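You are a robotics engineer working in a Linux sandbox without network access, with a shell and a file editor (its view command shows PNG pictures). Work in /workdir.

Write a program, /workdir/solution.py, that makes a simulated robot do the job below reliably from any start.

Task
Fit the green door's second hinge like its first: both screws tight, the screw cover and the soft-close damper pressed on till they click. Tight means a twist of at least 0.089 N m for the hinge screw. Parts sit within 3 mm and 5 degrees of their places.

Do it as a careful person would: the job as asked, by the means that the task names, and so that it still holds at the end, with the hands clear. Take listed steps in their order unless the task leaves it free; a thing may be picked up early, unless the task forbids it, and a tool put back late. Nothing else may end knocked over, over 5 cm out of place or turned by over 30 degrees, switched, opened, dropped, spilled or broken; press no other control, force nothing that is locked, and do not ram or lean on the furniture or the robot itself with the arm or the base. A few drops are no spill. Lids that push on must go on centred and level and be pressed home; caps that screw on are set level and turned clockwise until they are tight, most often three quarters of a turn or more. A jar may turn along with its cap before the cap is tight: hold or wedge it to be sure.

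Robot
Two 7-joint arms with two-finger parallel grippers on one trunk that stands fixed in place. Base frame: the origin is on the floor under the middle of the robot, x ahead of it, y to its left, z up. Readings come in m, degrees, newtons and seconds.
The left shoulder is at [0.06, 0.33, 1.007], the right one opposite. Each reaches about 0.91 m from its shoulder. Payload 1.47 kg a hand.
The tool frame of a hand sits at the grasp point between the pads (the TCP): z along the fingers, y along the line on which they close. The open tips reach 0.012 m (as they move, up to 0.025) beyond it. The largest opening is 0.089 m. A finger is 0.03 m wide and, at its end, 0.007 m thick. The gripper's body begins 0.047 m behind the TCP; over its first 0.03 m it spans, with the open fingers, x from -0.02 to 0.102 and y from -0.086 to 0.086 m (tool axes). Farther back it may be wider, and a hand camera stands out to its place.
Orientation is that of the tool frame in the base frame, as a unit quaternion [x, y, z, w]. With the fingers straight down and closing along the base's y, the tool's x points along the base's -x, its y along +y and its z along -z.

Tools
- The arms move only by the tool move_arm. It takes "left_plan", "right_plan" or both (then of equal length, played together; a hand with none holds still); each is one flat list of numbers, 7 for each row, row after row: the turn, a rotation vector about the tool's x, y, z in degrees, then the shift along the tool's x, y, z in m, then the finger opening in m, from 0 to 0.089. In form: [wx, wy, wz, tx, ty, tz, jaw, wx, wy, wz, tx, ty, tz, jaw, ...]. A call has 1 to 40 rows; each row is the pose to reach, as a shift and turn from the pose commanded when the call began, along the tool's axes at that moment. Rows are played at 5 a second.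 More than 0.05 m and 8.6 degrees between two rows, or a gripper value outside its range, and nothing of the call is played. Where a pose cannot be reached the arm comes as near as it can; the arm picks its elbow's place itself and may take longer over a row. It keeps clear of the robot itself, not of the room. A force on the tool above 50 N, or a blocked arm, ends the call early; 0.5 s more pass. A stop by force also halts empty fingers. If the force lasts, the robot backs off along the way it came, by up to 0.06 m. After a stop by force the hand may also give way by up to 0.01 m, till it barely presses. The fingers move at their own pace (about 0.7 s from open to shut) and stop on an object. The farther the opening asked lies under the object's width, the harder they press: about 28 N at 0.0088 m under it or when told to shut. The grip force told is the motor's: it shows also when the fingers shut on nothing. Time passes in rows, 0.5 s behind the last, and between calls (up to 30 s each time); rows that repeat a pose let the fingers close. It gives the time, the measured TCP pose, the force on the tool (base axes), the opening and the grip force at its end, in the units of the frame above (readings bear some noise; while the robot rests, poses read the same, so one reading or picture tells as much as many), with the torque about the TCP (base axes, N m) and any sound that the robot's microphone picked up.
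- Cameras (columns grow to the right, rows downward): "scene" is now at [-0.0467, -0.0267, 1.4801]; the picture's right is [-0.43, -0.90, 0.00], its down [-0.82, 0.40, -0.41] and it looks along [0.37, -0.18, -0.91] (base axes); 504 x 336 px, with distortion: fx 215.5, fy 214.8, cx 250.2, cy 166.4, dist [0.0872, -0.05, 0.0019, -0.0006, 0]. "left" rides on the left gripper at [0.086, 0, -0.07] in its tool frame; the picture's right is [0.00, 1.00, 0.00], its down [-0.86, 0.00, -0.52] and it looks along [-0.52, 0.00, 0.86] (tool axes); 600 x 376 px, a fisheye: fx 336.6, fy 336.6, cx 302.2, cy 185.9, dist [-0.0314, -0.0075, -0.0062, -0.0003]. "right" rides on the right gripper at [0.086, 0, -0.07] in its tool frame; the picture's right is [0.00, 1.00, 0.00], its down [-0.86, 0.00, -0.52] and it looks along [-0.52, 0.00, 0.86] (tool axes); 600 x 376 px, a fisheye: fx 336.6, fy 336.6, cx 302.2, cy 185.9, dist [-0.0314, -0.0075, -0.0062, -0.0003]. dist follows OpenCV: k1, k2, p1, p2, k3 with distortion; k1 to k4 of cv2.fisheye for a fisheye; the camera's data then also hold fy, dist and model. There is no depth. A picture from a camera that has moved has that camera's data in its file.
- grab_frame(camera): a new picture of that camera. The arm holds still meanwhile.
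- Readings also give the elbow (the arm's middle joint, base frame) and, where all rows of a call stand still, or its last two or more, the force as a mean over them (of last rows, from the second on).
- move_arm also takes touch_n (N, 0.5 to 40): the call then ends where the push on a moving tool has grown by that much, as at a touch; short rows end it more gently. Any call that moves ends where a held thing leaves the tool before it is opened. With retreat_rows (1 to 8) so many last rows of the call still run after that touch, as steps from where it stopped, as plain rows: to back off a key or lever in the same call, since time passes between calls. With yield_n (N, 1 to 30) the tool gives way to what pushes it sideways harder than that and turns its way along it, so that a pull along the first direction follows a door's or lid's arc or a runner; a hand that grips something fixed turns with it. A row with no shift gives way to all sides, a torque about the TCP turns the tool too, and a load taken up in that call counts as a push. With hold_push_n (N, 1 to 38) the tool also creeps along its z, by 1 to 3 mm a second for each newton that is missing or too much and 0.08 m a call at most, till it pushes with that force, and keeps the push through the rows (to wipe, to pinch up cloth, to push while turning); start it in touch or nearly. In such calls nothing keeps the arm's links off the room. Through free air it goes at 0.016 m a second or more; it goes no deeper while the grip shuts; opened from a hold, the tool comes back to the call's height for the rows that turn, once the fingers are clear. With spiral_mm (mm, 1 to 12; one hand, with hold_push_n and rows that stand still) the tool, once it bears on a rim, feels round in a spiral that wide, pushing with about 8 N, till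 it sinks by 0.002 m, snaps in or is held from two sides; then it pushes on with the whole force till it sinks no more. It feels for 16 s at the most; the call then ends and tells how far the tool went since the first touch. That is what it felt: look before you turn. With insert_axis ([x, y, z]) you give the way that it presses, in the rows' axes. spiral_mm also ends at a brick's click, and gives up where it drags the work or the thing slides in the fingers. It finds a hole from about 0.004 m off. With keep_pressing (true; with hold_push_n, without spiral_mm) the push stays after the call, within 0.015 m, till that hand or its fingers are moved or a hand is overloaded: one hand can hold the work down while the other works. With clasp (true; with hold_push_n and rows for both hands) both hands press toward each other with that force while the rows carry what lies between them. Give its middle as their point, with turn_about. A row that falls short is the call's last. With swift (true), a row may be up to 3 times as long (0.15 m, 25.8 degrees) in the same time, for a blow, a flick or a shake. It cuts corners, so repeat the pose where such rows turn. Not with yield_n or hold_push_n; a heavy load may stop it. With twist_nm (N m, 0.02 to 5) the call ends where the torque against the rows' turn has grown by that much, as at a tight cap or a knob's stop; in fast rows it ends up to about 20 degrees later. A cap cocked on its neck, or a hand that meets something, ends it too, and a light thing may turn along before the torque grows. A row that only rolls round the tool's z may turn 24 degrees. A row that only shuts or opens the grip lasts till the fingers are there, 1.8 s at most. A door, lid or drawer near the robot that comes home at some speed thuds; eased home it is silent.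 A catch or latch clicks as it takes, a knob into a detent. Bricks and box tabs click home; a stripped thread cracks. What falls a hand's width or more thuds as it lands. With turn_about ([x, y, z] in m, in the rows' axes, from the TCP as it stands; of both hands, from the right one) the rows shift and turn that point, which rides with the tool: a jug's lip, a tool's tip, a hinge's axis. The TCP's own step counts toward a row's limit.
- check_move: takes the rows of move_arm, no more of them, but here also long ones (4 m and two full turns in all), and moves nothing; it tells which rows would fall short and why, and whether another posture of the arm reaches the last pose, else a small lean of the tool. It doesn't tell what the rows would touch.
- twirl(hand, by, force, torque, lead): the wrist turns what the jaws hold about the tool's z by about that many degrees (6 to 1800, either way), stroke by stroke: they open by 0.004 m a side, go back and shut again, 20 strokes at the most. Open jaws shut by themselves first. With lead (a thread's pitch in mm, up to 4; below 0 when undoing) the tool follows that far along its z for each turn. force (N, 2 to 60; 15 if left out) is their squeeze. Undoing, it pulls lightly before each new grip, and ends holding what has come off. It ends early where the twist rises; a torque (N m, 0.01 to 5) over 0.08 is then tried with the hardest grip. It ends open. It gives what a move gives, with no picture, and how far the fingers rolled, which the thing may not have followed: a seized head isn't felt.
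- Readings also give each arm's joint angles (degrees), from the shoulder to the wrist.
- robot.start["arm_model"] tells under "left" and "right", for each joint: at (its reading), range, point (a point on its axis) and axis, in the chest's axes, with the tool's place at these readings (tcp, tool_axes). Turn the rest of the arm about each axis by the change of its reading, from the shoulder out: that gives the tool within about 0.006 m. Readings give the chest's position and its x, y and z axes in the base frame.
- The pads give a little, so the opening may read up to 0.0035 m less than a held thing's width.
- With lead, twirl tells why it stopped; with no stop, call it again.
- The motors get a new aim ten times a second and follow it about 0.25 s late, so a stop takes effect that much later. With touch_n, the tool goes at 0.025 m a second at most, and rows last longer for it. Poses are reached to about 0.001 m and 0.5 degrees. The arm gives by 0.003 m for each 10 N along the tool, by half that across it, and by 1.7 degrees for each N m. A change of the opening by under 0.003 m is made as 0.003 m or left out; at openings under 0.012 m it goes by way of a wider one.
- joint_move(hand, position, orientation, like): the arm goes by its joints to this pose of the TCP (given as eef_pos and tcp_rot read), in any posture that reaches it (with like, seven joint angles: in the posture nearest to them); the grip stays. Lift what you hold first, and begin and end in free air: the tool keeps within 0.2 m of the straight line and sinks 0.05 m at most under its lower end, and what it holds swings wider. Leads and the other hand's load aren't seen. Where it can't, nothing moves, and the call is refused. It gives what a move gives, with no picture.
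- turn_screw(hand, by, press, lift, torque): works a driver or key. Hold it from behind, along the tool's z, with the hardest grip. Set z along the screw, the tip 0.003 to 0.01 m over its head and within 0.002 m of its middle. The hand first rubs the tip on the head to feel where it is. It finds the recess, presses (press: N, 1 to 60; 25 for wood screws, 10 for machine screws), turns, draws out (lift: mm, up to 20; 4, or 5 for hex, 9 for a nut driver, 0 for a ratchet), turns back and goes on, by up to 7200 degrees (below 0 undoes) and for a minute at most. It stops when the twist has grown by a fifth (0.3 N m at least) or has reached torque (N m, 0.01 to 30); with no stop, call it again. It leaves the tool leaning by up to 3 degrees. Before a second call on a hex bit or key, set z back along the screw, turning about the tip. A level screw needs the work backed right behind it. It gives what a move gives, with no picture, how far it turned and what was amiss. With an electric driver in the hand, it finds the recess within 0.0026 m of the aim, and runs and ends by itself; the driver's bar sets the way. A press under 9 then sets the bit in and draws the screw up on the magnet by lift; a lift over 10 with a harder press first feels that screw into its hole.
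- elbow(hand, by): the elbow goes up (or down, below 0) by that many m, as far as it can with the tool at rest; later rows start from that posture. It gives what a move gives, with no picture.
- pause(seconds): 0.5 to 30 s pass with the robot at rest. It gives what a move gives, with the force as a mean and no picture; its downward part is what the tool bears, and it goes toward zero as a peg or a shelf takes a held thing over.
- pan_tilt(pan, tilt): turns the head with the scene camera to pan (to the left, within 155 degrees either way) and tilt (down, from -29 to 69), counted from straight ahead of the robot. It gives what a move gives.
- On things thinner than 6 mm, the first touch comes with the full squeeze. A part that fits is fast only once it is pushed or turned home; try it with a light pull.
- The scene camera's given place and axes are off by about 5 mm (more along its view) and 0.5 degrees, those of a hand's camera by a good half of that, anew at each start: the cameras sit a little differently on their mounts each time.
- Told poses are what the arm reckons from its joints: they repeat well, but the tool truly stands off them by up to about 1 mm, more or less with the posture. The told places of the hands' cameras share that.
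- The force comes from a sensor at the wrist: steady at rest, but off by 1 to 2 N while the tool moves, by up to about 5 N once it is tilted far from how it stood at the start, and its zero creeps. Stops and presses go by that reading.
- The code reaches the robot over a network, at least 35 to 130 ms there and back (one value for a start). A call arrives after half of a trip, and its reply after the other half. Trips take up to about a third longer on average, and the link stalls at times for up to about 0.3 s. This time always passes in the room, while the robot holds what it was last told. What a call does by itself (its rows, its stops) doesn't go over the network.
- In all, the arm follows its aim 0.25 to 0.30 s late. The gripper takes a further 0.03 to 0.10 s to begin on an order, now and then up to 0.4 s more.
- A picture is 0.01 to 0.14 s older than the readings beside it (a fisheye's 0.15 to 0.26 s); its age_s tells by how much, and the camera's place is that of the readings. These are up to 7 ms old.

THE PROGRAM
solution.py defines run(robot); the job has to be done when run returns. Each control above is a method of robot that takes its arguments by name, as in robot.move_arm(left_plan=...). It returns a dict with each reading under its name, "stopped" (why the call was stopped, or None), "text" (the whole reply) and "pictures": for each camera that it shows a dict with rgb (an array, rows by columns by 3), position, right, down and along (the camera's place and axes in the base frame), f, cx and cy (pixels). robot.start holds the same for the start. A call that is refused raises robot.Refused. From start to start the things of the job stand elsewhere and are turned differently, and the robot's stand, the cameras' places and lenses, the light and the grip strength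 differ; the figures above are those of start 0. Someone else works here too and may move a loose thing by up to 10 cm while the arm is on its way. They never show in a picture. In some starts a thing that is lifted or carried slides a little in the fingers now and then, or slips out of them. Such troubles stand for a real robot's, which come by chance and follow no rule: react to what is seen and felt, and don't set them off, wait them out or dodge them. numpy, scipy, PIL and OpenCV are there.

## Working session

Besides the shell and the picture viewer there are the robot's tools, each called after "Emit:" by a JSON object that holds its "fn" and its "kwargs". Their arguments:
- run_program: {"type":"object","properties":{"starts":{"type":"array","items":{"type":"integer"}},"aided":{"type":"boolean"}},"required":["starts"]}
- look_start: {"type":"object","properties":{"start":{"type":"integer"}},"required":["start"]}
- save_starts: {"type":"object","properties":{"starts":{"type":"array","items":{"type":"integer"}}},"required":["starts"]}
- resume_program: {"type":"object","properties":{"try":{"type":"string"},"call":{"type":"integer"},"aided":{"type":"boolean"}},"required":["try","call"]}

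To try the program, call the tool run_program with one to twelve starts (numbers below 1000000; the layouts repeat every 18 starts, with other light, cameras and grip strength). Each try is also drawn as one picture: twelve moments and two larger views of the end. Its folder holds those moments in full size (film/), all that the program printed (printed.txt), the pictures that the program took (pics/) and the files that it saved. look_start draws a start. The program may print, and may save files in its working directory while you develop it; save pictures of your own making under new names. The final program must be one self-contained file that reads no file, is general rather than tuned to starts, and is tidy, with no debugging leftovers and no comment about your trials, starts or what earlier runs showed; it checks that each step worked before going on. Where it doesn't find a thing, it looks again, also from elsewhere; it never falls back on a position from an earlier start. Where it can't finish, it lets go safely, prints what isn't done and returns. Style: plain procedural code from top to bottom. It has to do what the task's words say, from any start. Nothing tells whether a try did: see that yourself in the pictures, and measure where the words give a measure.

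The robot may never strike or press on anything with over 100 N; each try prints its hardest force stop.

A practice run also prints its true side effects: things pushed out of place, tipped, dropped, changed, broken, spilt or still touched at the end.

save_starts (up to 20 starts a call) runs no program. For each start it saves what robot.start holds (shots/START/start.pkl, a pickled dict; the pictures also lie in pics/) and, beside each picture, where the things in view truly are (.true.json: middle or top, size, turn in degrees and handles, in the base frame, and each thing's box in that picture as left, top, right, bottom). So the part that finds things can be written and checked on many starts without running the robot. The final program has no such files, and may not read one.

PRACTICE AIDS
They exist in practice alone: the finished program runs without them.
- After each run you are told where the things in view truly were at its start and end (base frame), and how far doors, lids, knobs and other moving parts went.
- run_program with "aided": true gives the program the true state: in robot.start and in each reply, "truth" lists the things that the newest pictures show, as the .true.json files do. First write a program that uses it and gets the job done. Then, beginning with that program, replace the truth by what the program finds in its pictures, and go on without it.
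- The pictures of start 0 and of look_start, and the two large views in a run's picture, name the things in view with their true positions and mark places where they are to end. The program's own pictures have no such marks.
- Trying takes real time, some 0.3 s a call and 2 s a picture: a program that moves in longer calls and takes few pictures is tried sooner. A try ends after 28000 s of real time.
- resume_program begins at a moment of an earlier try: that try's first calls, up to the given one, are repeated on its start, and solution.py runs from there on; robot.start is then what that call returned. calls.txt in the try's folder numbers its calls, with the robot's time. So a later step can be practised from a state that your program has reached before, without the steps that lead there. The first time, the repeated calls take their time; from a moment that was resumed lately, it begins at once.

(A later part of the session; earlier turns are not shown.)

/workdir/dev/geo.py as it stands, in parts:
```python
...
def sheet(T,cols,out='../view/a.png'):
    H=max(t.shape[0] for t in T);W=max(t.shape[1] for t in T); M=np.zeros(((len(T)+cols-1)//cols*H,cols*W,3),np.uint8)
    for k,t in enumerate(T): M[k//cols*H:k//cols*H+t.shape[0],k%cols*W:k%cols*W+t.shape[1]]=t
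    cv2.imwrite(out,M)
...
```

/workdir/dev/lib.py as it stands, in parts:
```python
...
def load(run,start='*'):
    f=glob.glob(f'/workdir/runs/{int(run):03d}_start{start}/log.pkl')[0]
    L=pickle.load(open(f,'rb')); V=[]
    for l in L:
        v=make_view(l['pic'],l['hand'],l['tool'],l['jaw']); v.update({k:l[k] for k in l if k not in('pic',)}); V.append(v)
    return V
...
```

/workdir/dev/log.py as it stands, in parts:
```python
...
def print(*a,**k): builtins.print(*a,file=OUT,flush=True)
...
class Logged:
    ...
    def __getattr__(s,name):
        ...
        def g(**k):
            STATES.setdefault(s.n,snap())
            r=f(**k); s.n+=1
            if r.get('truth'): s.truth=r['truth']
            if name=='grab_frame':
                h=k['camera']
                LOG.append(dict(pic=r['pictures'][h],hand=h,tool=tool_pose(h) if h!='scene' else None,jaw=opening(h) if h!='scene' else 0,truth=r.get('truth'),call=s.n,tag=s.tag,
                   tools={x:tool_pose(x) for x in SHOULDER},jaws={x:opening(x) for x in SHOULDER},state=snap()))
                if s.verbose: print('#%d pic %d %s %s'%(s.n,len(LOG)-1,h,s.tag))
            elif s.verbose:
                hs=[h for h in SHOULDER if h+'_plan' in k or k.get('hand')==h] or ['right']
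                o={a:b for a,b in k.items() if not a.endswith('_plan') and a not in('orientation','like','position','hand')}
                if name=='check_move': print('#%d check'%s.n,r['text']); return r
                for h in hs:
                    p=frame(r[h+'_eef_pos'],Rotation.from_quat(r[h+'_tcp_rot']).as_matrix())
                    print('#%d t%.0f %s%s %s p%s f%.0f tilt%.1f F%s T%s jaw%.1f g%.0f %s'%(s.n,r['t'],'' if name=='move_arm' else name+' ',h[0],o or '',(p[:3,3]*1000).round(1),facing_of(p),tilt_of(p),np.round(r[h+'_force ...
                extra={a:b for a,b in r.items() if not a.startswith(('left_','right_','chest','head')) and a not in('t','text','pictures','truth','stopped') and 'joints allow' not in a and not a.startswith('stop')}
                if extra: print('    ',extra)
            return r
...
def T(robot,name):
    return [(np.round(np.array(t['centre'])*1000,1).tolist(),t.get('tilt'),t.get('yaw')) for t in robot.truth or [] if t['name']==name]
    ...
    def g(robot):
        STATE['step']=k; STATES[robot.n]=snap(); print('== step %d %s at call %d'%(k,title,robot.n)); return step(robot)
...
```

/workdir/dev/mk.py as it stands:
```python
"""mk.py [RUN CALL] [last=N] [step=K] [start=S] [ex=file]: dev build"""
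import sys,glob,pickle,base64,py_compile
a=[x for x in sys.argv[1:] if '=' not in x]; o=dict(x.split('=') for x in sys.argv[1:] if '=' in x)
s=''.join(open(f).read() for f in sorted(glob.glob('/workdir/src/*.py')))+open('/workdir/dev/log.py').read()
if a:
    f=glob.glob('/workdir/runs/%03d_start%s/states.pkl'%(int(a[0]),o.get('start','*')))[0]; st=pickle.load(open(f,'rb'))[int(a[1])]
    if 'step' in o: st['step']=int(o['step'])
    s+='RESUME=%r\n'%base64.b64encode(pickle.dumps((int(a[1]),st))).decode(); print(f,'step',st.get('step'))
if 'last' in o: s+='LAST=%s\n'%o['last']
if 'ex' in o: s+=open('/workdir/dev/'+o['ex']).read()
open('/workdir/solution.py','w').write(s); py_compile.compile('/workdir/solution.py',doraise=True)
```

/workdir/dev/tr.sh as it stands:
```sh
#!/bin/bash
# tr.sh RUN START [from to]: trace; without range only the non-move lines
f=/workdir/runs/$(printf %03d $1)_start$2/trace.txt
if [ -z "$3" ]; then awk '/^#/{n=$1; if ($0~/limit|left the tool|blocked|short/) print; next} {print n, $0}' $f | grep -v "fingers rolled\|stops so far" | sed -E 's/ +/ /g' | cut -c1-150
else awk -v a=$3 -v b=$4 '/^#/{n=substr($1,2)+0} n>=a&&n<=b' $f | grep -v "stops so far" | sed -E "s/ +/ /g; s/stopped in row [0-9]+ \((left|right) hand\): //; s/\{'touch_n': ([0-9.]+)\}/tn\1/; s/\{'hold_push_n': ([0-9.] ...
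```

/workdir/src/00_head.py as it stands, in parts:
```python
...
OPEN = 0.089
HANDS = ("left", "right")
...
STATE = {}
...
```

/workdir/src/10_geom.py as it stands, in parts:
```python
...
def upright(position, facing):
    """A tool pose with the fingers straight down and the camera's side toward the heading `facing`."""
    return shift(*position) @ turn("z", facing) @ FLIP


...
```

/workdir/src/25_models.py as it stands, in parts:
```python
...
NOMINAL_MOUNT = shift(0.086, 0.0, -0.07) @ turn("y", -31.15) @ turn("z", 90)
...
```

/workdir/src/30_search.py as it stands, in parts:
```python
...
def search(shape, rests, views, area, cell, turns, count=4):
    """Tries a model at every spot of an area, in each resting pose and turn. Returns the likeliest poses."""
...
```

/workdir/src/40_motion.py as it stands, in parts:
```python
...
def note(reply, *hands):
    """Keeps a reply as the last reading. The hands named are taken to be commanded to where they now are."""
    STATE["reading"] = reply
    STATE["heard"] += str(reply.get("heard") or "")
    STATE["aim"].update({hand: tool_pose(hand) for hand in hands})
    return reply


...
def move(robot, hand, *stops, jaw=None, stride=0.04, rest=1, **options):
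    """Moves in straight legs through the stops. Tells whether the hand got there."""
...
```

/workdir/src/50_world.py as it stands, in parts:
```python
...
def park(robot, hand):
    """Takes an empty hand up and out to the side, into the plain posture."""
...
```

```bash
cd /workdir && dev/tr.sh 38 9 28 48
```

```text
#28 pic 9 right 
#29 t53 r p[ 353.8 -4.1 1110. ] f180 tilt0.3 F[0.6 0. 0. ] T[0. 0.09 0.01] jaw88.9 g0 
#30 t57 joint_move r p[ 250. -520.5 1099.8] f-45 tilt0.2 F[-0.1 0. 0. ] T[ 0.01 -0.01 0.01] jaw88.9 g0 
#31 t65 l p[ 352.9 -164.7 917.4] f180 tilt0.4 F[ 0. -0.2 -0.1] T[0.03 0. 0. ] jaw88.9 g0 
#32 t66 l p[ 353.8 -164.4 919.5] f180 tilt0.3 F[ 0. -0.1 -0.2] T[0. 0. 0.] jaw88.9 g0 
#33 pic 10 left 
#34 t68 l p[353.8 95.5 920.2] f-165 tilt0.2 F[-0.1 -0.1 -0.3] T[ 0. -0.01 0. ] jaw88.9 g0 
#35 pic 11 left 
found rack 0.7402694267522663 0.65 [ 340.07 -169.59 756.4 -0.03 -0.05 -0.35]
found cup block 0.7402694267522663 0.77 [ 414.95 -279.38 758.33 0.11 -0.08 0.1 ]
found hinge 0.7402694267522663 0.58 [385.67 -68.92 755.74 -1.6 -18.95 -0.12]
found damper 0.7402694267522663 0.59 [ 344.42 -266.81 740.66 51.29 0.01 0.11]
found cover 0.7402694267522663 0.65 [419.8 224.67 741.06 163.7 -0.11 -0.06]
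found first screw 0.7402694267522663 0.54 [ 405.99 -180.86 744.42 145.13 12.5 0.24]
found second screw 0.7402694267522663 0.54 [380.4 16.83 744.59 78.3 12.54 -1.24]
== step 1 clear the hinge's place at call 35
== step 2 seat the hinge at call 35
#36 t92 l p[ 353.3 96.2 1109.7] f-165 tilt0.0 F[ 0.3 -0.1 -0.2] T[0. 0.03 0. ] jaw88.9 g0 
#37 t96 joint_move l p[ 249.8 520.2 1099.7] f45 tilt0.1 F[-0.1 -0.3 0.1] T[ 0.03 -0.01 0. ] jaw88.9 g0 
#38 t99 r p[ 315.1 -263.6 1098.8] f-21 tilt5.3 F[-0.5 -0.2 0. ] T[ 0.03 -0.07 0.02] jaw29.6 g0 the arm was blocked (upper arm on something outside); the commanded pose is
 {'the right upper arm leant on something, up to 43 N': '', 'hardest press of base, trunk or arm so far': '42 N'}
seat the hinge: the right hand did not get there: the arm was blocked (upper arm on something outside); the commanded pose is now the measured one
#39 t100 pause r {'seconds': 1.0} p[ 315. -263.8 1098.7] f-21 tilt5.4 F[-0.5 -0.4 0.3] T[ 0.06 -0.08 0.02] jaw29.6 g0 
 {'hardest press of base, trunk or arm so far': '42 N'}
#40 t101 r p[ 315.1 -263.6 1110.2] f-21 tilt5.4 F[0.1 0. 0. ] T[0. 0.01 0.01] jaw29.6 g0 
 {'hardest press of base, trunk or arm so far': '42 N'}
#41 t103 joint_move r p[ 249.6 -520.5 1100.3] f-45 tilt0.0 F[ 0.1 -0.1 0.3] T[0.02 0.01 0.01] jaw29.6 g0 
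 {'hardest press of base, trunk or arm so far': '42 N'}
#42 t111 r p[ 355.1 -234.5 919.7] f155 tilt0.1 F[-0.1 0.1 0.2] T[ 0. -0.01 0. ] jaw88.5 g0 
 {'hardest press of base, trunk or arm so far': '42 N'}
#43 pic 12 right 
#44 t113 r p[354.9 -4.1 920. ] f180 tilt0.2 F[-0.2 -0.1 0.1] T[ 0.02 -0.03 0.01] jaw88.5 g0 
 {'hardest press of base, trunk or arm so far': '42 N'}
#45 pic 13 right 
#46 t115 r p[ 355.7 -3.6 1109.2] f180 tilt0.3 F[ 0.8 0.1 -0.2] T[0. 0.09 0.02] jaw88.5 g0 
 {'hardest press of base, trunk or arm so far': '42 N'}
#47 t118 joint_move r p[ 249.7 -520.2 1100.2] f-45 tilt0.3 F[-0.1 0.1 0.5] T[ 0.01 -0.01 0. ] jaw88.5 g0 
 {'hardest press of base, trunk or arm so far': '42 N'}
#48 t126 l p[ 353.3 -164. 919.8] f-180 tilt0.4 F[-0.1 -0.3 -0.1] T[ 0.04 -0.02 0.01] jaw88.9 g0 
 {'hardest press of base, trunk or arm so far': '42 N'}
```

```bash
cd /workdir && ls runs/038_start9 runs/038_start9/film | head -40; sed -n 28,42p runs/038_start9/calls.txt | cut -c1-260; cat dev/kin.py | head -60; python3 -c "
import pickle;s=pickle.load(open('shots/0/start.pkl','rb'));import json;print(json.dumps(s['arm_model'],default=lambda o:o.tolist())[:2600])"
```

```text
runs/038_start9:
calls.txt
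film
film.png
log.pkl
pics
printed.txt
solution.py
states.pkl
trace.txt

runs/038_start9/film:
00_0s.png
01_18s.png
02_30s.png
03_49s.png
04_65s.png
05_111s.png
06_127s.png
07_160s.png
08_188s.png
09_224s.png
10_257s.png
11_296s.png
28 51.6 s grab_frame
29 53.2 s move_arm
30 56.7 s joint_move
31 64.8 s move_arm
32 65.8 s move_arm
33 65.9 s grab_frame
34 68.4 s move_arm
35 68.5 s grab_frame
36 92.0 s move_arm
37 95.5 s joint_move
38 98.8 s move_arm
39 100.4 s pause
40 101.3 s move_arm
41 102.8 s joint_move
42 110.8 s move_arm
import pickle,numpy as np
from scipy.spatial.transform import Rotation as Rot
from scipy.optimize import least_squares
st=pickle.load(open('/workdir/shots/0/start.pkl','rb'))
def fk(h,q,full=False):
    m=st['arm_model'][h]; R=np.eye(3); t=np.zeros(3); pts=[]
    for a,p,q0,qi in zip(m['axis'],m['point'],m['at'],q):
        a=np.array(a);p=np.array(p); pts.append(R@p+t+[0,0,1.007])
        Ri=Rot.from_rotvec(a/np.linalg.norm(a)*np.radians(qi-q0)).as_matrix()
        t=t+R@(p-Ri@p); R=R@Ri
    P=R@np.array(m['tcp'])+t+[0,0,1.007]; RR=R@np.array(m['tool_axes']).T
    return (P,RR,np.array(pts)) if full else (P,RR)
def down(yaw=0.0, pitch=0.0, roll=0.0):
    return Rot.from_euler('z',yaw,degrees=True).as_matrix()@np.diag([-1.0,1.0,-1.0])@Rot.from_euler('yx',[pitch,roll],degrees=True).as_matrix()
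def ik(h,p,R,q0):
    rg=np.array(st['arm_model'][h]['range'])
    def f(q):
        P,RR=fk(h,q); return np.r_[(P-p)*1000,Rot.from_matrix(R.T@RR).as_rotvec(degrees=True)*3,(q-q0)*0.002]
    s=least_squares(f,np.clip(q0,rg[:,0]+3,rg[:,1]-3),bounds=(rg[:,0]+2,rg[:,1]-2)); return s.x,np.linalg.norm(s.fun[:6])
if __name__=='__main__':
    np.set_printoptions(precision=3,suppress=True,linewidth=200)
    for p,yaw,pitch in [((.36,-.1,1.0),180,0),((.36,-.1,1.0),0,0),((.41,-.09,.8),180,0),((.41,-.09,.8),90,0),((.24,-.25,.76),180,0),((.4,.22,.76),180,0),((.41,-.09,.96),180,0),((.3,-.14,.78),180,-45),((.3,-.14,.78),180,45),((.3,-.14,.78),90,55),((.3,-.14,.78),90,-55),((.3,-.14,.78),180,55),((.3,-.14,.78),180,-55)]:
        q,e=ik('right',np.array(p),down(yaw,pitch),np.array([40,0,0,70,0,70,0.]));print(p,yaw,pitch,q.round(0),round(e,2),fk('right',q,True)[2][[3,4]].ravel(),down(yaw,pitch)[:,2])
    q,e=ik('left',np.array([.3,.5,1.05]),down(180),np.array([-30,0,0,70,0,70,0.]));print(q,e,fk('left',q,True)[2])
{"left": {"at": [13.78, 5.37, 19.14, 99.01, -1.8, 75.99, -146.72], "range": [[-175.0, 175.0], [-116.0, 118.0], [-175.0, 175.0], [-3.0, 181.0], [-175.0, 175.0], [-95.0, 178.0], [-175.0, 175.0]], "point": [[0.06, 0.33, 0.0], [0.06, 0.33, 0.0], [0.0866, 0.3235, 0.2917], [0.1305, 0.295, 0.2871], [0.4253, 0.1044, 0.2789], [0.4253, 0.1044, 0.2789], [0.4887, 0.0627, 0.1818]], "axis": [[0.0, 0.0, -1.0], [0.2382, 0.9712, 0.0], [-0.0908, 0.0223, -0.9956], [0.5421, 0.8398, -0.0307], [-0.8109, 0.5323, 0.2432], [0.5487, 0.836, -0.0002], [0.0011, -0.0004, 1.0]], "slides": [false, false, false, false, false, false, false], "tcp": [0.4885, 0.0628, 0.0321], "tool_axes": [[-1.0, 0.0001, 0.0011], [0.0001, 1.0, 0.0004], [-0.0011, 0.0004, -1.0]]}, "right": {"at": [-71.61, -34.1, 54.37, 118.75, 27.31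, 83.55, 154.24], "range": [[-175.0, 175.0], [-116.0, 118.0], [-175.0, 175.0], [-3.0, 181.0], [-175.0, 175.0], [-95.0, 178.0], [-175.0, 175.0]], "point": [[0.06, -0.33, 0.0], [0.06, -0.33, 0.0], [0.0082, -0.1741, 0.2426], [0.0567, -0.1847, 0.2598], [0.3855, -0.3041, 0.2899], [0.3855, -0.3041, 0.2899], [0.454, -0.3372, 0.1929]], "axis": [[0.0, 0.0, 1.0], [0.9489, 0.3155, 0.0], [-0.1769, 0.532, 0.8281], [0.3405, 0.8225, -0.4556], [0.8947, -0.4324, -0.1119], [0.4351, 0.9004, 0.0004], [0.0005, 0.0002, -1.0]], "slides": [false, false, false, false, false, false, false], "tcp": [0.454, -0.3372, 0.0431], "tool_axes": [[-1.0, 0.0005, -0.0005], [0.0005, 1.0, 0.0002], [0.0005, 0.0002, -1.0]]}}
```

View /workdir/runs/038_start9/film.png

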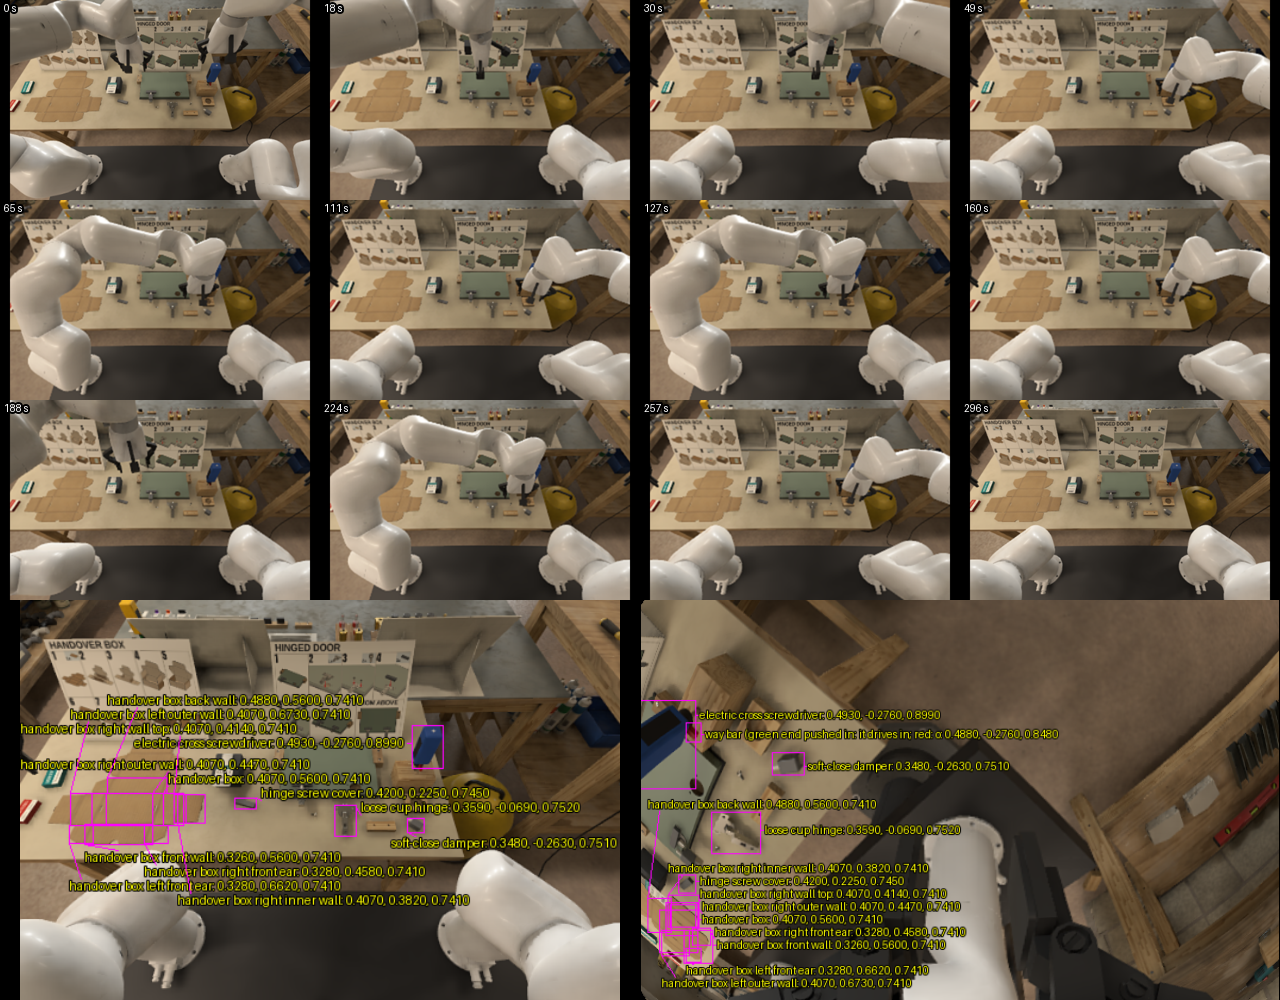

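```bash
cd /workdir && python3 - <<'E'
s=open('dev/log.py').read()
s=s.replace("""jaw%.1f g%.0f %s'%(""","""jaw%.1f g%.0f q%s e%s %s'%(""").replace("""r[h+'_grip_force'],(r['stopped']""","""r[h+'_grip_force'],np.round(r[h+'_joint angles']).astype(int),np.round(np.array(r[h+'_elbow'])*100).astype(int),(r['stopped']""")
s=s.replace("and 'joints allow' not in a","and 'joints allow' not in a and 'hardest press' not in a")
open('dev/log.py','w').write(s)
E
cat > dev/ex8.py <<'E'
def _run(robot):
    STATE.update({"jaw": dict.fromkeys(HANDS, OPEN), "mount": dict.fromkeys(HANDS, NOMINAL_MOUNT), "aim": {}, "heard": "","things": {}, "held": {}, "width": {}, "fitted": set(), "tight": set()})
    note(robot.start,*HANDS)
    for pan,tilt in ((-150,35),(-95,35),(150,35),(95,35)):
        robot.pan_tilt(pan=pan,tilt=tilt); robot.grab_frame(camera='scene')
    for h in HANDS: park(robot,h)
    for y in np.arange(-.48,-.28,.04):
        move(robot,'right',upright((.25+(y+.52)*.25,y,1.1),-45+(y+.52)*92))
        if STATE['reading']['stopped']: break
    robot.pan_tilt(pan=-130,tilt=35); robot.grab_frame(camera='scene')
E
python3 dev/mk.py ex=ex8.py
```

```text
(no output)
```

Emit:
{"fn": "run_program", "kwargs": {"starts": [9]}}

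```text
start 9: the program ran to its end; ended at 30 s after 19 calls; force stops 0; side effects: none; picture: runs/039_start9/film.png
truly, at the start (base frame, m): loose cup hinge middle [0.359, -0.069, 0.752], turned -92.0 degrees; hinge screw middle [0.381, 0.021, 0.743], turned 129.0 degrees; hinge screw middle [0.403, -0.179, 0.743], turned -163.0 degrees; hinge screw cover middle [0.42, 0.225, 0.745], turned 74.0 degrees; soft-close damper middle [0.348, -0.263, 0.751], turned -39.0 degrees; electric cross screwdriver middle [0.493, -0.276, 0.899], turned -91.0 degrees; way bar (green end pushed in: it drives in; red: o middle [0.488, -0.276, 0.848], slid to 0.005 (shut -0.005, open 0.005); handover label middle [0.483, 0.285, 0.8], turned -90.0 degrees; label feeder middle [0.524, 0.285, 0.77], turned -90.0 degrees; electric cross screwdriver shaft middle [0.494, -0.276, 0.795], turned to 0.0 degrees (shut 0.0, open 360.0); tool block middle [0.494, -0.276, 0.775], turned -91.0 degrees; handover box right inner wall middle [0.407, 0.382, 0.741], turned to -0.0 degrees (shut 90.0, open 0.0); handover box right wall top middle [0.407, 0.414, 0.741], turned to -0.0 degrees (shut 90.0, open 0.0); hinge leaflet middle [0.759, -0.065, 0.873], turned -90.0 degrees; handover box right outer wall middle [0.407, 0.447, 0.741], turned to -0.0 degrees (shut 90.0, open 0.0); handover box right back ear middle [0.487, 0.457, 0.741], turned to 0.0 degrees (shut 90.0, open 0.0)
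truly, at the end (base frame, m): loose cup hinge middle [0.359, -0.069, 0.752], turned -92.0 degrees; hinge screw middle [0.381, 0.021, 0.743], turned 129.0 degrees; hinge screw middle [0.403, -0.179, 0.743], turned -163.0 degrees; hinge screw cover middle [0.42, 0.225, 0.745], turned 74.0 degrees; soft-close damper middle [0.348, -0.263, 0.751], turned -39.0 degrees; electric cross screwdriver middle [0.493, -0.276, 0.899], turned -91.0 degrees; way bar (green end pushed in: it drives in; red: o middle [0.488, -0.276, 0.848], slid to 0.005 (shut -0.005, open 0.005); electric cross screwdriver shaft middle [0.494, -0.276, 0.795], turned to 0.0 degrees (shut 0.0, open 360.0); handover box front wall middle [0.326, 0.56, 0.741], turned to 0.0 degrees (shut 90.0, open 0.0); handover box right front ear middle [0.328, 0.458, 0.741], turned to -0.0 degrees (shut 90.0, open 0.0); tool block middle [0.494, -0.276, 0.775], turned -91.0 degrees; handover box middle [0.407, 0.56, 0.741], turned -90.0 degrees; handover box left front ear middle [0.328, 0.662, 0.741], turned to -0.0 degrees (shut 90.0, open 0.0); handover box right outer wall middle [0.407, 0.447, 0.741], turned to -0.0 degrees (shut 90.0, open 0.0); handover box right wall top middle [0.407, 0.414, 0.741], turned to -0.0 degrees (shut 90.0, open 0.0); handover box right inner wall middle [0.407, 0.382, 0.741], turned to -0.0 degrees (shut 90.0, open 0.0)
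truly, parts that move: way bar (green end pushed in: it drives in; red: o slides from -5 (shut) to 5 (open) mm: 5 at the start, 5 to 5 on the way, 5 at the end; electric cross screwdriver shaft turns from 0 (shut) to 360 (open) degrees: 0 at the start, 0 to 0 on the way, 0 at the end; handover box right inner wall turns from 90 (shut) to 0 (open) degrees: -0 at the start, -0 to -0 on the way, -0 at the end; handover box right wall top turns from 90 (shut) to 0 (open) degrees: -0 at the start, -0 to -0 on the way, -0 at the end; handover box right outer wall turns from 90 (shut) to 0 (open) degrees: -0 at the start, -0 to -0 on the way, -0 at the end; handover box right back ear turns from 90 (shut) to 0 (open) degrees: 0 at the start, 0 to 0 on the way, 0 at the end; handover box front wall turns from 90 (shut) to 0 (open) degrees: 0 at the start, 0 to 0 on the way, 0 at the end; handover box right front ear turns from 90 (shut) to 0 (open) degrees: -0 at the start, -0 to -0 on the way, -0 at the end
== end at call 19 t 26.3
```

```bash
cd /workdir; dev/tr.sh 39 9 1 30 | sed -E 's/F\[.*g[0-9]+ q/q/'; cd dev; python3 - <<'E'
import pickle,cv2,geo
L=pickle.load(open('/workdir/runs/039_start9/log.pkl','rb'))
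geo.sheet([l['pic']['rgb'][:,:,::-1] for l in L],3)
for l in L: print({k:v for k,v in l['pic'].items() if k in('position','along','right','down')})
E
```

```text
#1 t3 pan_tilt r {'pan': -150, 'tilt': 35} p[ 409.9 -214.6 1085.4] f180 tilt0.1 q[ 79 -34 -44 117 -23 88 -140] e[ 7 -46 127
#2 pic 0 scene 
#3 t5 pan_tilt r {'pan': -95, 'tilt': 35} p[ 409.9 -214.5 1085.4] f180 tilt0.1 q[ 79 -34 -44 117 -23 88 -140] e[ 7 -46 127] 
#4 pic 1 scene 
#5 t9 pan_tilt r {'pan': 150, 'tilt': 35} p[ 409.9 -214.6 1085.4] f180 tilt0.1 q[ 79 -34 -44 117 -23 88 -140] e[ 7 -46 127
#6 pic 2 scene 
#7 t10 pan_tilt r {'pan': 95, 'tilt': 35} p[ 409.9 -214.5 1085.4] f180 tilt0.1 q[ 79 -34 -44 117 -23 88 -140] e[ 7 -46 127] 
#8 pic 3 scene 
#9 t12 l p[ 446.8 120.1 1110.1] f180 tilt0.1 q[ 27 -7 2 101 0 86 -152] e[ 7 32 130] 
#10 t16 joint_move l p[ 249.4 519.7 1100.1] f45 tilt0.3 q[-45 -40 0 130 0 91 0] e[ -5 22 126] 
#11 t16 r p[ 409.1 -214.2 1110. ] f180 tilt0.1 q[ 79 -32 -43 113 -22 92 -140] e[ 7 -46 128] 
#12 t20 joint_move r p[ 249.5 -520.1 1099.5] f-45 tilt0.2 q[-46 -40 1 129 0 91 -1] e[ -4 -22 127] 
#13 t21 r p[ 260.6 -479.5 1100.3] f-41 tilt0.2 q[-43 -44 4 131 3 92 1] e[ -6 -21 125] 
#14 t23 r p[ 270.1 -440.3 1099.8] f-38 tilt0.2 q[-40 -47 7 133 5 94 3] e[ -7 -21 125] 
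#15 t24 r p[ 279.9 -399.5 1100.5] f-34 tilt0.2 q[-37 -49 11 133 8 95 5] e[ -8 -21 124] 
#16 t25 r p[ 290.2 -360.2 1100.4] f-30 tilt0.0 q[-35 -50 15 133 12 96 6] e[ -9 -21 123] 
#17 t26 r p[ 300.1 -319.8 1100.5] f-27 tilt0.1 q[-33 -50 19 132 15 97 8] e[ -9 -21 123] 
#18 t30 pan_tilt r {'pan': -130, 'tilt': 35} p[ 300. -320.1 1100.4] f-27 tilt0.1 q[-33 -50 19 132 15 97 8] e[ -9 -21 123] 
#19 pic 4 scene 
== end at call 19 t 26.3
{'position': array([-0.1807, -0.0457,  1.5218]), 'right': array([-0.5015,  0.8652,  0.    ]), 'down': array([ 0.4957,  0.2873, -0.8196]), 'along': array([-0.7091, -0.411 , -0.5729])}
{'position': array([-0.11  , -0.0907,  1.5218]), 'right': array([-0.9961,  0.0883,  0.    ]), 'down': array([ 0.0506,  0.5707, -0.8196]), 'along': array([-0.0724, -0.8164, -0.5729])}
{'position': array([-0.1809,  0.0453,  1.5219]), 'right': array([0.4986, 0.8668, 0.    ]), 'down': array([ 0.4965, -0.2856, -0.8197]), 'along': array([-0.7105,  0.4087, -0.5728])}
{'position': array([-0.1099,  0.0906,  1.5219]), 'right': array([0.9962, 0.0871, 0.    ]), 'down': array([ 0.0499, -0.5706, -0.8197]), 'along': array([-0.0714,  0.8166, -0.5728])}
{'position': array([-0.1605, -0.0698,  1.5219]), 'right': array([-0.7663,  0.6425,  0.    ]), 'down': array([ 0.368 ,  0.4389, -0.8198]), 'along': array([-0.5267, -0.6282, -0.5727])}
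```

View /workdir/view/a.png

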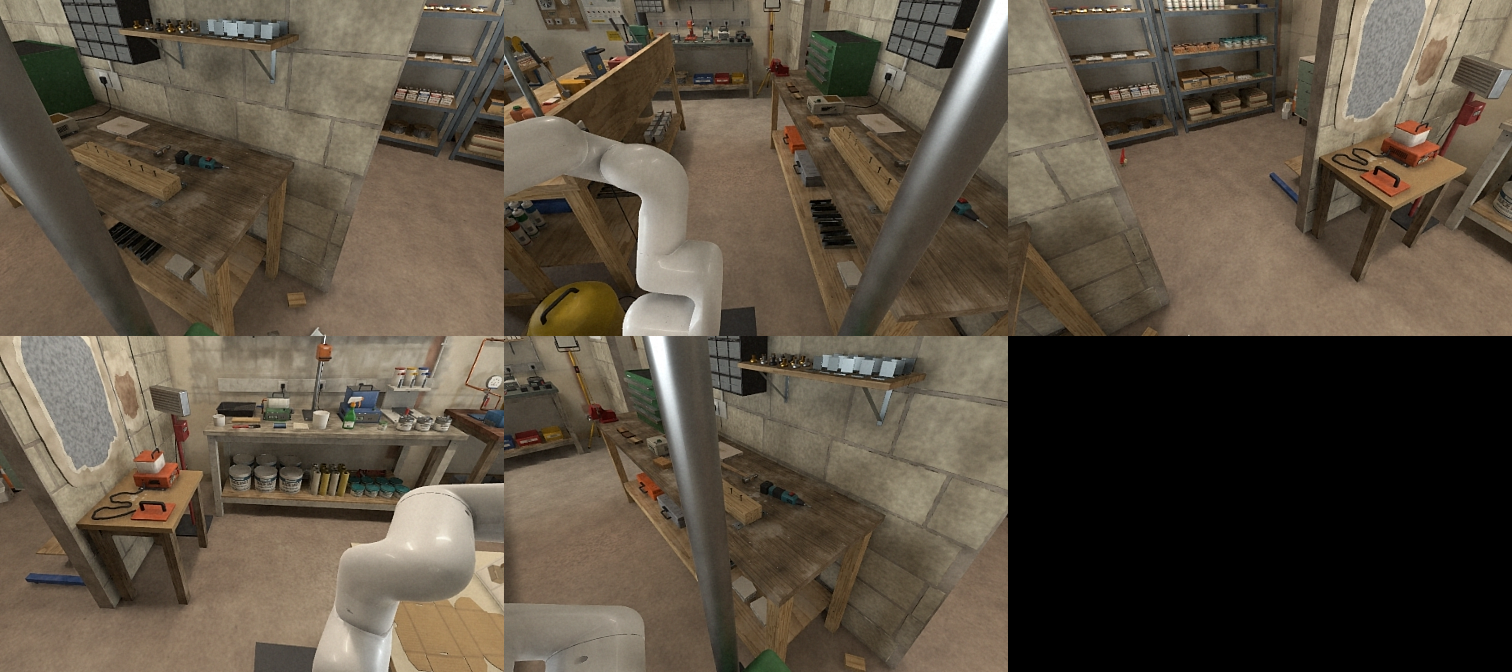

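```bash
cd /workdir; for s in 3 4 5 6; do echo "--- $s"; n=$(awk '/^#/{n=substr($1,2)} /has slipped/{print n; exit}' runs/038_start$s/trace.txt); dev/tr.sh 38 $s $((n-6)) $((n+1)) | sed -E 's/ T\[[^]]*\]//'; done
```

```text
--- 3
#105 pic 23 left 
second screw seen 0.61 [ 276.96 -189.68 743.69 168.34 12.58 0.07]
#106 t255 l p[ 255.5 -185.2 794.3] f-12 tilt0.2 F[0.1 0.2 0. ] jaw14.0 g0 
#107 pic 24 left 
second screw seen 0.57 [ 276.94 -189.59 743.69 170.03 12.61 0.44]
#108 t256 l p[ 255.7 -185.4 785. ] f-10 tilt0.3 F[0. 0.3 0. ] jaw14.0 g0 
#109 t258 l tn2.5 p[ 255.5 -185.9 765.2] f-10 tilt0.2 F[0. 0.9 0.3] jaw14.0 g0 TOUCH 
#110 t260 l p[ 255.4 -186. 765.5] f-10 tilt0.3 F[-0.2 0.4 0.6] jaw3.5 g25 
#111 t260 l p[ 256.4 -185.5 777.4] f-10 tilt0.3 F[-0.1 0.2 -0.2] jaw0.0 g23 the held thing left the tool; the commanded pose is now the measured one
start the second screw: the second screw has slipped in the left hand
#112 t262 pause r {'seconds': 1.0} p[ 250.1 -520. 1099.9] f-45 tilt0.0 F[ 0.5 0.1 -0.1] jaw20.8 g0 
--- 4
#79 t162 l p[289.6 45.1 795.2] f-4 tilt0.7 F[0.3 0.1 0.3] jaw13.5 g0 
#80 pic 21 left 
first screw seen 0.59 [ 310.89 44.36 744.28 -178.04 12.54 0.43]
#81 t163 l p[289.7 43.3 784.9] f2 tilt0.2 F[ 0.3 -0.2 0.4] jaw13.5 g0 
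#82 t165 l tn2.5 p[290.4 43.3 765.3] f2 tilt0.3 F[0.3 0.2 1.1] jaw13.5 g0 TOUCH 
#83 t166 l p[290.4 43.3 765.3] f2 tilt0.3 F[0.2 0.1 0.3] jaw4.0 g24 
#84 t167 l p[290.2 43.3 778. ] f2 tilt0.3 F[0.4 0.2 0.1] jaw4.0 g24 
#85 t171 l p[315.2 36. 869.7] f-52 tilt40.5 F[0.6 0.6 0. ] jaw0.0 g22 the held thing left the tool; the commanded pose is now the measured one
 {'heard': 'thud'}
start the first screw: the first screw has slipped in the left hand
#86 t172 pause r {'seconds': 1.0} p[ 249.8 -520. 1100.1] f-45 tilt0.0 F[0.1 0.1 0.1] jaw88.8 g0 
--- 5
#88 t198 l p[275.4 304.7 795.9] f70 tilt2.1 F[0.4 0. 0.1] jaw13.6 g0 
#89 pic 25 left 
first screw seen 0.73 [ 282.94 323.83 744.79 -107.06 12.19 2.78]
#90 t199 l p[276.1 303.8 786.4] f72 tilt2.9 F[0. 0.4 0.1] jaw13.6 g0 
#91 t201 l tn2.5 p[276.5 303.7 765.5] f72 tilt2.9 F[0.1 1.3 1.5] jaw13.6 g0 TOUCH 
#92 t203 l p[276.5 303.7 765.6] f72 tilt2.9 F[-0.1 0.5 0.1] jaw4.1 g23 
#93 t204 l p[276.3 303.8 777.7] f72 tilt2.9 F[ 0.2 0.2 -0.1] jaw4.1 g23 
#94 t206 l p[286.9 257.3 870. ] f43 tilt13.1 F[ 0. 0.4 -0.2] jaw0.0 g21 the held thing left the tool; the commanded pose is now the measured one
 {'heard': 'thud'}
start the first screw: the first screw has slipped in the left hand
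#95 t208 pause r {'seconds': 1.0} p[ 249.8 -520.2 1100.1] f-45 tilt0.1 F[-0.3 0.1 0.6] jaw88.7 g0 
--- 6
#105 pic 23 left 
second screw seen 0.63 [ 248.75 -178.57 743.81 110.03 12.46 0.44]
#106 t254 l p[ 241.7 -159. 794.5] f-70 tilt0.5 F[ 0. -0.7 0.1] jaw14.1 g0 
#107 pic 24 left 
second screw seen 0.6 [ 249.01 -178.91 743.87 109.42 12.44 0.31]
#108 t256 l p[ 242.2 -159.1 784.7] f-71 tilt0.5 F[ 0. -0.6 -0.1] jaw14.1 g0 
#109 t258 l tn2.5 p[ 241.7 -159.2 764.2] f-71 tilt0.5 F[-0.2 -0.4 0.6] jaw14.1 g0 TOUCH 
#110 t259 l p[ 242.1 -159.2 765.7] f-71 tilt0.5 F[-0.1 0.2 3.1] jaw2.7 g25 
#111 t260 l p[ 241.4 -159.3 776.3] f-71 tilt0.5 F[-0.2 -0.6 -0.1] jaw0.0 g22 the held thing left the tool; the commanded pose is now the measured one
start the second screw: the second screw has slipped in the left hand
#112 t261 pause r {'seconds': 1.0} p[ 249.9 -520.1 1099.7] f-45 tilt0.1 F[0.3 0. 0.1] jaw20.5 g0 
```

```bash
cd /workdir && python3 - <<'E'
import glob,re
for f in sorted(glob.glob('runs/038_start*/trace.txt'))+sorted(glob.glob('runs/036_start*/trace.txt')):
    L=open(f).read().split('\n')
    for i,l in enumerate(L):
        m=re.match(r'#(\d+) t\d+ l  p\[(.*?)\] f(\S+) tilt(\S+) F\[(.*?)\] T.*jaw(\S+) g(\d+)',l)
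        if m and 'touch_n' in L[i-1] and float(m[6])<7:
            nxt=[x for x in L[i+1:i+9] if x.startswith('held') or 'slipped' in x]
            jaws=[re.search(r'jaw(\S+)',x)[1] for x in L[i+1:i+4] if x.startswith('#') and 'jaw' in x]
            t=re.search(r'p\[(.*?)\].*F\[(.*?)\]',L[i-1])
            print(f[5:16],m[1],'touch z',t[1].split()[2],t[2].split()[2],'z',m[2].split()[2],'Fz',m[5].split()[2],'tilt',m[4],'jaw',m[6],jaws,'g',m[7],re.sub(' +',' ',nxt[0])[:80] if nxt else '')
E
```

```text
038_start0/ 40 touch z 765. 0.5 z 764.9 Fz 0.2 tilt 0.2 jaw 3.6 ['3.6', '3.6', '3.6'] g 25 
038_start0/ 71 touch z 765.1 1.2 z 765.3 Fz 0.7 tilt 0.5 jaw 4.0 ['4.0', '4.0'] g 25 held first screw 0.67 [-0.63 -0.49 -0.3 -0. 0.03 -0. ]
038_start0/ 109 touch z 765.1 0.7 z 765.1 Fz 0.3 tilt 0.7 jaw 4.0 ['4.0', '4.0'] g 26 held second screw 0.62 [ 0.5 -0.13 0.46 -0. 0.01 -0. ]
038_start1/ 73 touch z 765.4 0.7 z 765.4 Fz 0.1 tilt 0.7 jaw 4.1 ['4.1', '4.1'] g 26 held first screw 0.45 [-0.19 0.06 -0.3 -0. -0. 0. ]
038_start1/ 110 touch z 765. 0. z 765.1 Fz 0.4 tilt 0.1 jaw 4.1 ['4.1', '4.1'] g 25 held second screw 0.5 [-0.48 0.08 -0.69 0.01 -0.01 0. ]
038_start10 63 touch z 765.5 0.4 z 765.5 Fz -0.1 tilt 0.3 jaw 3.7 ['3.7', '3.7', '3.7'] g 26 
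038_start10 76 touch z 765.6 0.5 z 765.5 Fz 0. tilt 0.6 jaw 3.9 ['3.9', '3.9'] g 25 held first screw 0.59 [ 0.01 -0.08 0.16 -0.01 0.02 -0. ]
038_start10 126 touch z 765.6 1.8 z 765.7 Fz 0.3 tilt 0.1 jaw 3.9 ['3.9', '3.9'] g 25 held second screw 0.59 [-0.44 -0.05 -0.32 -0. -0.01 -0. ]
038_start11 73 touch z 765.3 1.1 z 765.3 Fz 0.6 tilt 0.2 jaw 4.1 ['4.1', '4.1'] g 26 held first screw 0.55 [ 0.11 0.02 0.08 -0.01 -0.01 0. ]
038_start2/ 78 touch z 765.8 2.3 z 765.8 Fz -0.3 tilt 0.8 jaw 3.7 ['3.7', '3.7'] g 26 held first screw 0.7 [ 0.45 0.1 0.38 -0.01 0.04 -0. ]
038_start2/ 115 touch z 765.4 0.6 z 765.4 Fz -0.1 tilt 0.1 jaw 4.0 ['4.0', '4.0'] g 26 held second screw 0.59 [ 0.24 0.12 0.29 -0.01 -0. -0. ]
038_start3/ 60 touch z 765.4 0.9 z 765.4 Fz 0.1 tilt 0.4 jaw 4.1 ['4.1', '4.1', '4.1'] g 26 
038_start3/ 73 touch z 765.2 0.8 z 765.1 Fz 0. tilt 0.4 jaw 4.1 ['4.1', '4.1'] g 26 held first screw 0.61 [ 0.2 -0.04 0.2 -0.02 -0.01 -0. ]
038_start3/ 110 touch z 765.2 0.3 z 765.5 Fz 0.6 tilt 0.3 jaw 3.5 ['0.0', '20.8'] g 25 start the second screw: the second screw has slipped in the left hand
038_start3/ 132 touch z 765.6 0.4 z 765.9 Fz 0.3 tilt 0.9 jaw 4.1 ['4.1', '3.5'] g 26 held second screw 0.57 [ 0.23 -0. 0.08 -0.01 0. -0. ]
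038_start4/ 40 touch z 765.4 1.1 z 765.4 Fz 0.3 tilt 0.5 jaw 4.0 ['4.0', '4.0', '4.0'] g 24 
038_start4/ 53 touch z 765.4 0.6 z 765.4 Fz 0.2 tilt 0.3 jaw 4.0 ['4.0', '4.0', '4.0'] g 25 
038_start4/ 83 touch z 765.3 1.1 z 765.3 Fz 0.3 tilt 0.3 jaw 4.0 ['4.0', '0.0'] g 24 start the first screw: the first screw has slipped in the left hand
038_start5/ 92 touch z 765.5 1.5 z 765.6 Fz 0.1 tilt 2.9 jaw 4.1 ['4.1', '0.0'] g 23 start the first screw: the first screw has slipped in the left hand
038_start5/ 115 touch z 765.4 1.1 z 765.4 Fz 0.3 tilt 1.1 jaw 4.1 ['4.1', '4.1'] g 24 held first screw 0.46 [-0.5 0.17 -0.51 -0.01 -0. 0. ]
038_start5/ 152 touch z 764.8 0.7 z 764.8 Fz 0.2 tilt 0.3 jaw 4.1 ['4.1', '4.1'] g 24 held second screw 0.71 [-0.23 0.16 3.4 -0. 0.28 0. ]
038_start6/ 71 touch z 765.7 0.8 z 765.7 Fz 0.2 tilt 0.8 jaw 4.2 ['4.2', '4.2'] g 25 held first screw 0.51 [-0.11 -0.01 -0.13 -0. 0.02 0. ]
038_start6/ 110 touch z 764.2 0.6 z 765.7 Fz 3.1 tilt 0.5 jaw 2.7 ['0.0', '20.5'] g 25 start the second screw: the second screw has slipped in the left hand
038_start6/ 132 touch z 766.3 0.3 z 769.8 Fz 1.5 tilt 0.6 jaw 0.0 ['14.1', '88.5'] g 23 
038_start6/ 154 touch z 766.4 0.4 z 766.4 Fz 0.2 tilt 1.4 jaw 4.2 ['4.2', '3.4'] g 26 held second screw 0.6 [-0.04 0.23 -0.16 0.01 -0. 0. ]
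038_start7/ 60 touch z 765.3 0.3 z 765.2 Fz 0.3 tilt 1.1 jaw 4.0 ['4.0', '4.0'] g 26 held first screw 0.56 [ 0.43 0.08 0.62 -0.01 -0.03 0. ]
038_start7/ 114 touch z 765.6 0.6 z 765.6 Fz -0.2 tilt 0.8 jaw 4.0 ['4.0', '4.0', '4.0'] g 26 held second screw 0.62 [ 0.52 0.11 0.48 -0. 0.01 0. ]
038_start8/ 60 touch z 765.2 1.2 z 765.2 Fz 0.3 tilt 0.5 jaw 4.0 ['4.0', '4.0'] g 26 held first screw 0.51 [0.05 0.04 0.15 0. 0.01 0. ]
038_start8/ 98 touch z 765.3 0.8 z 765.3 Fz 0. tilt 0.2 jaw 4.0 ['4.0', '4.0'] g 26 held second screw 0.55 [-0.35 0.12 -0.21 -0.01 -0.02 -0. ]
036_start0/ 51 touch z 765. 0.7 z 765. Fz 0.1 tilt 0.4 jaw 4.0 ['4.0', '4.0', '4.0'] g 26 
036_start0/ 92 touch z 765.1 0.6 z 764.8 Fz 0. tilt 0.5 jaw 4.0 ['4.0', '4.0'] g 26 held first screw 0.59 [-0.21 0. -0.23 -0.02 -0.38 -0. ]
036_start0/ 127 touch z 765. 0.9 z 765. Fz 0. tilt 0.3 jaw 4.0 ['4.0', '4.0'] g 26 held second screw 0.62 [ 0.62 -0.03 0.49 -0.02 0.33 -0. ]
036_start1/ 111 touch z 765.4 0.9 z 765.4 Fz 0. tilt 1.3 jaw 4.1 ['4.1', '4.1'] g 26 held first screw 0.53 [ 5.12 0.27 -4.9 -0.01 -8.03 0. ]
036_start2/ 67 touch z 765.7 1. z 765.7 Fz 0.1 tilt 0.1 jaw 4.0 ['4.0', '3.7'] g 26 held first screw 0.64 [ 0.02 0.4 -0.12 -0.01 -0.09 0. ]
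036_start2/ 104 touch z 765.8 0.4 z 765.6 Fz 0. tilt 0.1 jaw 4.0 ['4.0', '4.0'] g 26 held second screw 0.53 [ 0.22 0.22 0.33 -0.02 -0.2 -0. ]
036_start2/ 170 touch z 765.6 0.9 z 765.6 Fz -0.1 tilt 0.9 jaw 3.7 ['3.7', '3.7'] g 25 held second screw 0.71 [ 0.23 0.21 0.38 -0.02 0.62 -0. ]
```

```bash
cd /workdir && dev/tr.sh 38 4 | awk '{n=substr($1,2)+0} n>=85' | cut -c1-120 | head -90; dev/tr.sh 38 6 129 133| sed -E 's/ T\[[^]]*\]//'
```

```text
#85 t171 l p[315.2 36. 869.7] f-52 tilt40.5 F[0.6 0.6 0. ] T[-0.08 0.06 -0.07] jaw0.0 g22 stopped in row 16 (left hand):
#85 {'heard': 'thud'}
#85 start the first screw: the first screw has slipped in the left hand
#99 found damper 0.7401751363708323 0.59 [324.71 153.21 740.37 140.4 0.1 0.26]
#99 found cover 0.7401751363708323 0.57 [ 230.99 -117.98 740.13 13.75 -0.09 0.01]
#99 found first screw 0.7401751363708323 0.63 [365.33 -27.6 744.14 -58.89 12.47 0.24]
#99 found second screw 0.7401751363708323 0.61 [281.4 -15.59 743.97 122.09 12.56 0.45]
#99 == step 3 start the first screw at call 99
#99 start the first screw: there is no room to take the first screw
#113 found damper 0.7401751363708323 0.57 [324.74 153.21 740.82 140.88 0. 0.31]
#113 found cover 0.7401751363708323 0.56 [ 231.29 -118.06 740.23 13.32 -0.03 0.06]
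#113 found first screw 0.7401751363708323 0.62 [365.46 -27.46 744.04 -55.97 12.35 -1.72]
#113 found second screw 0.7401751363708323 0.56 [281.1 -16.4 744.25 117.36 12.55 -0.57]
#113 == step 3 start the first screw at call 113
#113 start the first screw: there is no room to take the first screw
#126 found damper 0.7401751363708323 0.61 [324.56 153.03 740.33 140.9 0.09 0.26]
#126 found cover 0.7401751363708323 0.56 [ 230.85 -117.98 739.98 14.32 -0.12 0. ]
#126 found first screw 0.7401751363708323 0.63 [281.52 -15.81 744.04 121.75 12.54 0.38]
#126 found second screw 0.7401751363708323 0.61 [365.53 -27.72 744.14 -59.52 12.47 0.1 ]
#126 == step 3 start the first screw at call 126
#128 first screw seen 0.67 [281.38 -15.73 744.01 124.8 12.53 1.04]
#130 first screw seen 0.04 [273.89 -20.49 744.25 122.25 12.49 0.49]
#142 found first screw 0.7401751363708323 0.55 [282.94 -74.84 744.43 94.22 12.51 -0.39]
#144 first screw seen 0.29 [282.93 -74.88 744.38 98.95 12.49 0.64]
#156 found first screw 0.7401751363708323 0.61 [283.08 -74.87 744.5 97.41 12.46 0.3 ]
#158 first screw seen 0.31 [282.84 -75.06 744.29 98.93 12.5 0.63]
#170 found first screw 0.7401751363708323 0.58 [282.88 -73.96 744.53 97.76 12.52 0.38]
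#172 first screw seen 0.29 [282.2 -74.98 744.34 97.08 12.51 0.23]
#185 found first screw 0.7401751363708323 0.63 [282.61 -74.89 744.04 95.15 12.49 -0.18]
#185 start the first screw: the first screw does not hold still
#199 found damper 0.7401751363708323 0.6 [324.82 152.86 740.52 141.09 0.06 0.3 ]
#199 found cover 0.7401751363708323 0.55 [ 231.02 -117.71 740.07 14.56 -0.09 -0.01]
#199 found first screw 0.7401751363708323 0.61 [283.46 -74.93 744.36 98.19 12.48 0.47]
#199 found second screw 0.7401751363708323 0.57 [366.25 -27.65 744.12 -64.13 12.49 -0.89]
#199 == step 3 start the first screw at call 199
#201 first screw seen 0.33 [282.83 -75.12 744.4 98.31 12.5 0.5 ]
#213 found first screw 0.7401751363708323 0.55 [283.21 -74.37 744.38 98.39 12.51 0.52]
#215 first screw seen 0.31 [282.91 -74.85 744.46 98.7 12.5 0.59]
#228 found first screw 0.7401751363708323 0.59 [283.59 -75.56 744.44 100.29 12.5 0.93]
#230 first screw seen 0.28 [283.3 -75.03 744.34 100.54 12.52 0.98]
#242 found first screw 0.7401751363708323 0.58 [283.55 -74.89 744.35 100.96 12.47 1.07]
#244 first screw seen 0.33 [282.8 -75.06 744.37 98.2 12.52 0.48]
#257 found first screw 0.7401751363708323 0.64 [283.44 -74.99 744.46 100.12 12.47 0.89]
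#257 start the first screw: the first screw does not hold still
#259 Not done: start the first screw; start the second screw; tighten the first screw; tighten the second screw; put the
#259 == end at call 259 t 644.1
#129 t306 l p[ 240.1 -161. 784.6] f-48 tilt0.3 F[-0.2 -0.5 0. ] jaw13.7 g0 
#130 t308 l tn2.5 p[ 241.1 -161.5 766.3] f-48 tilt0.3 F[-0.3 -0.5 0.3] jaw13.7 g0 TOUCH 
#131 t308 l tn2.5 p[ 240.9 -161.5 766.3] f-48 tilt0.3 F[-0.6 -0.5 0.3] jaw13.7 g0 TOUCH 
#132 t310 l p[ 241.1 -162.3 769.8] f-48 tilt0.6 F[-0.2 -0.6 1.5] jaw0.0 g23 the held thing left the tool; the commanded pose is now the measured one
#133 t312 l p[ 240.5 -162.7 770.7] f-48 tilt0.6 F[-0.6 -0.1 2.5] jaw14.1 g0 
start the second screw: the fingers did not get the second screw
```

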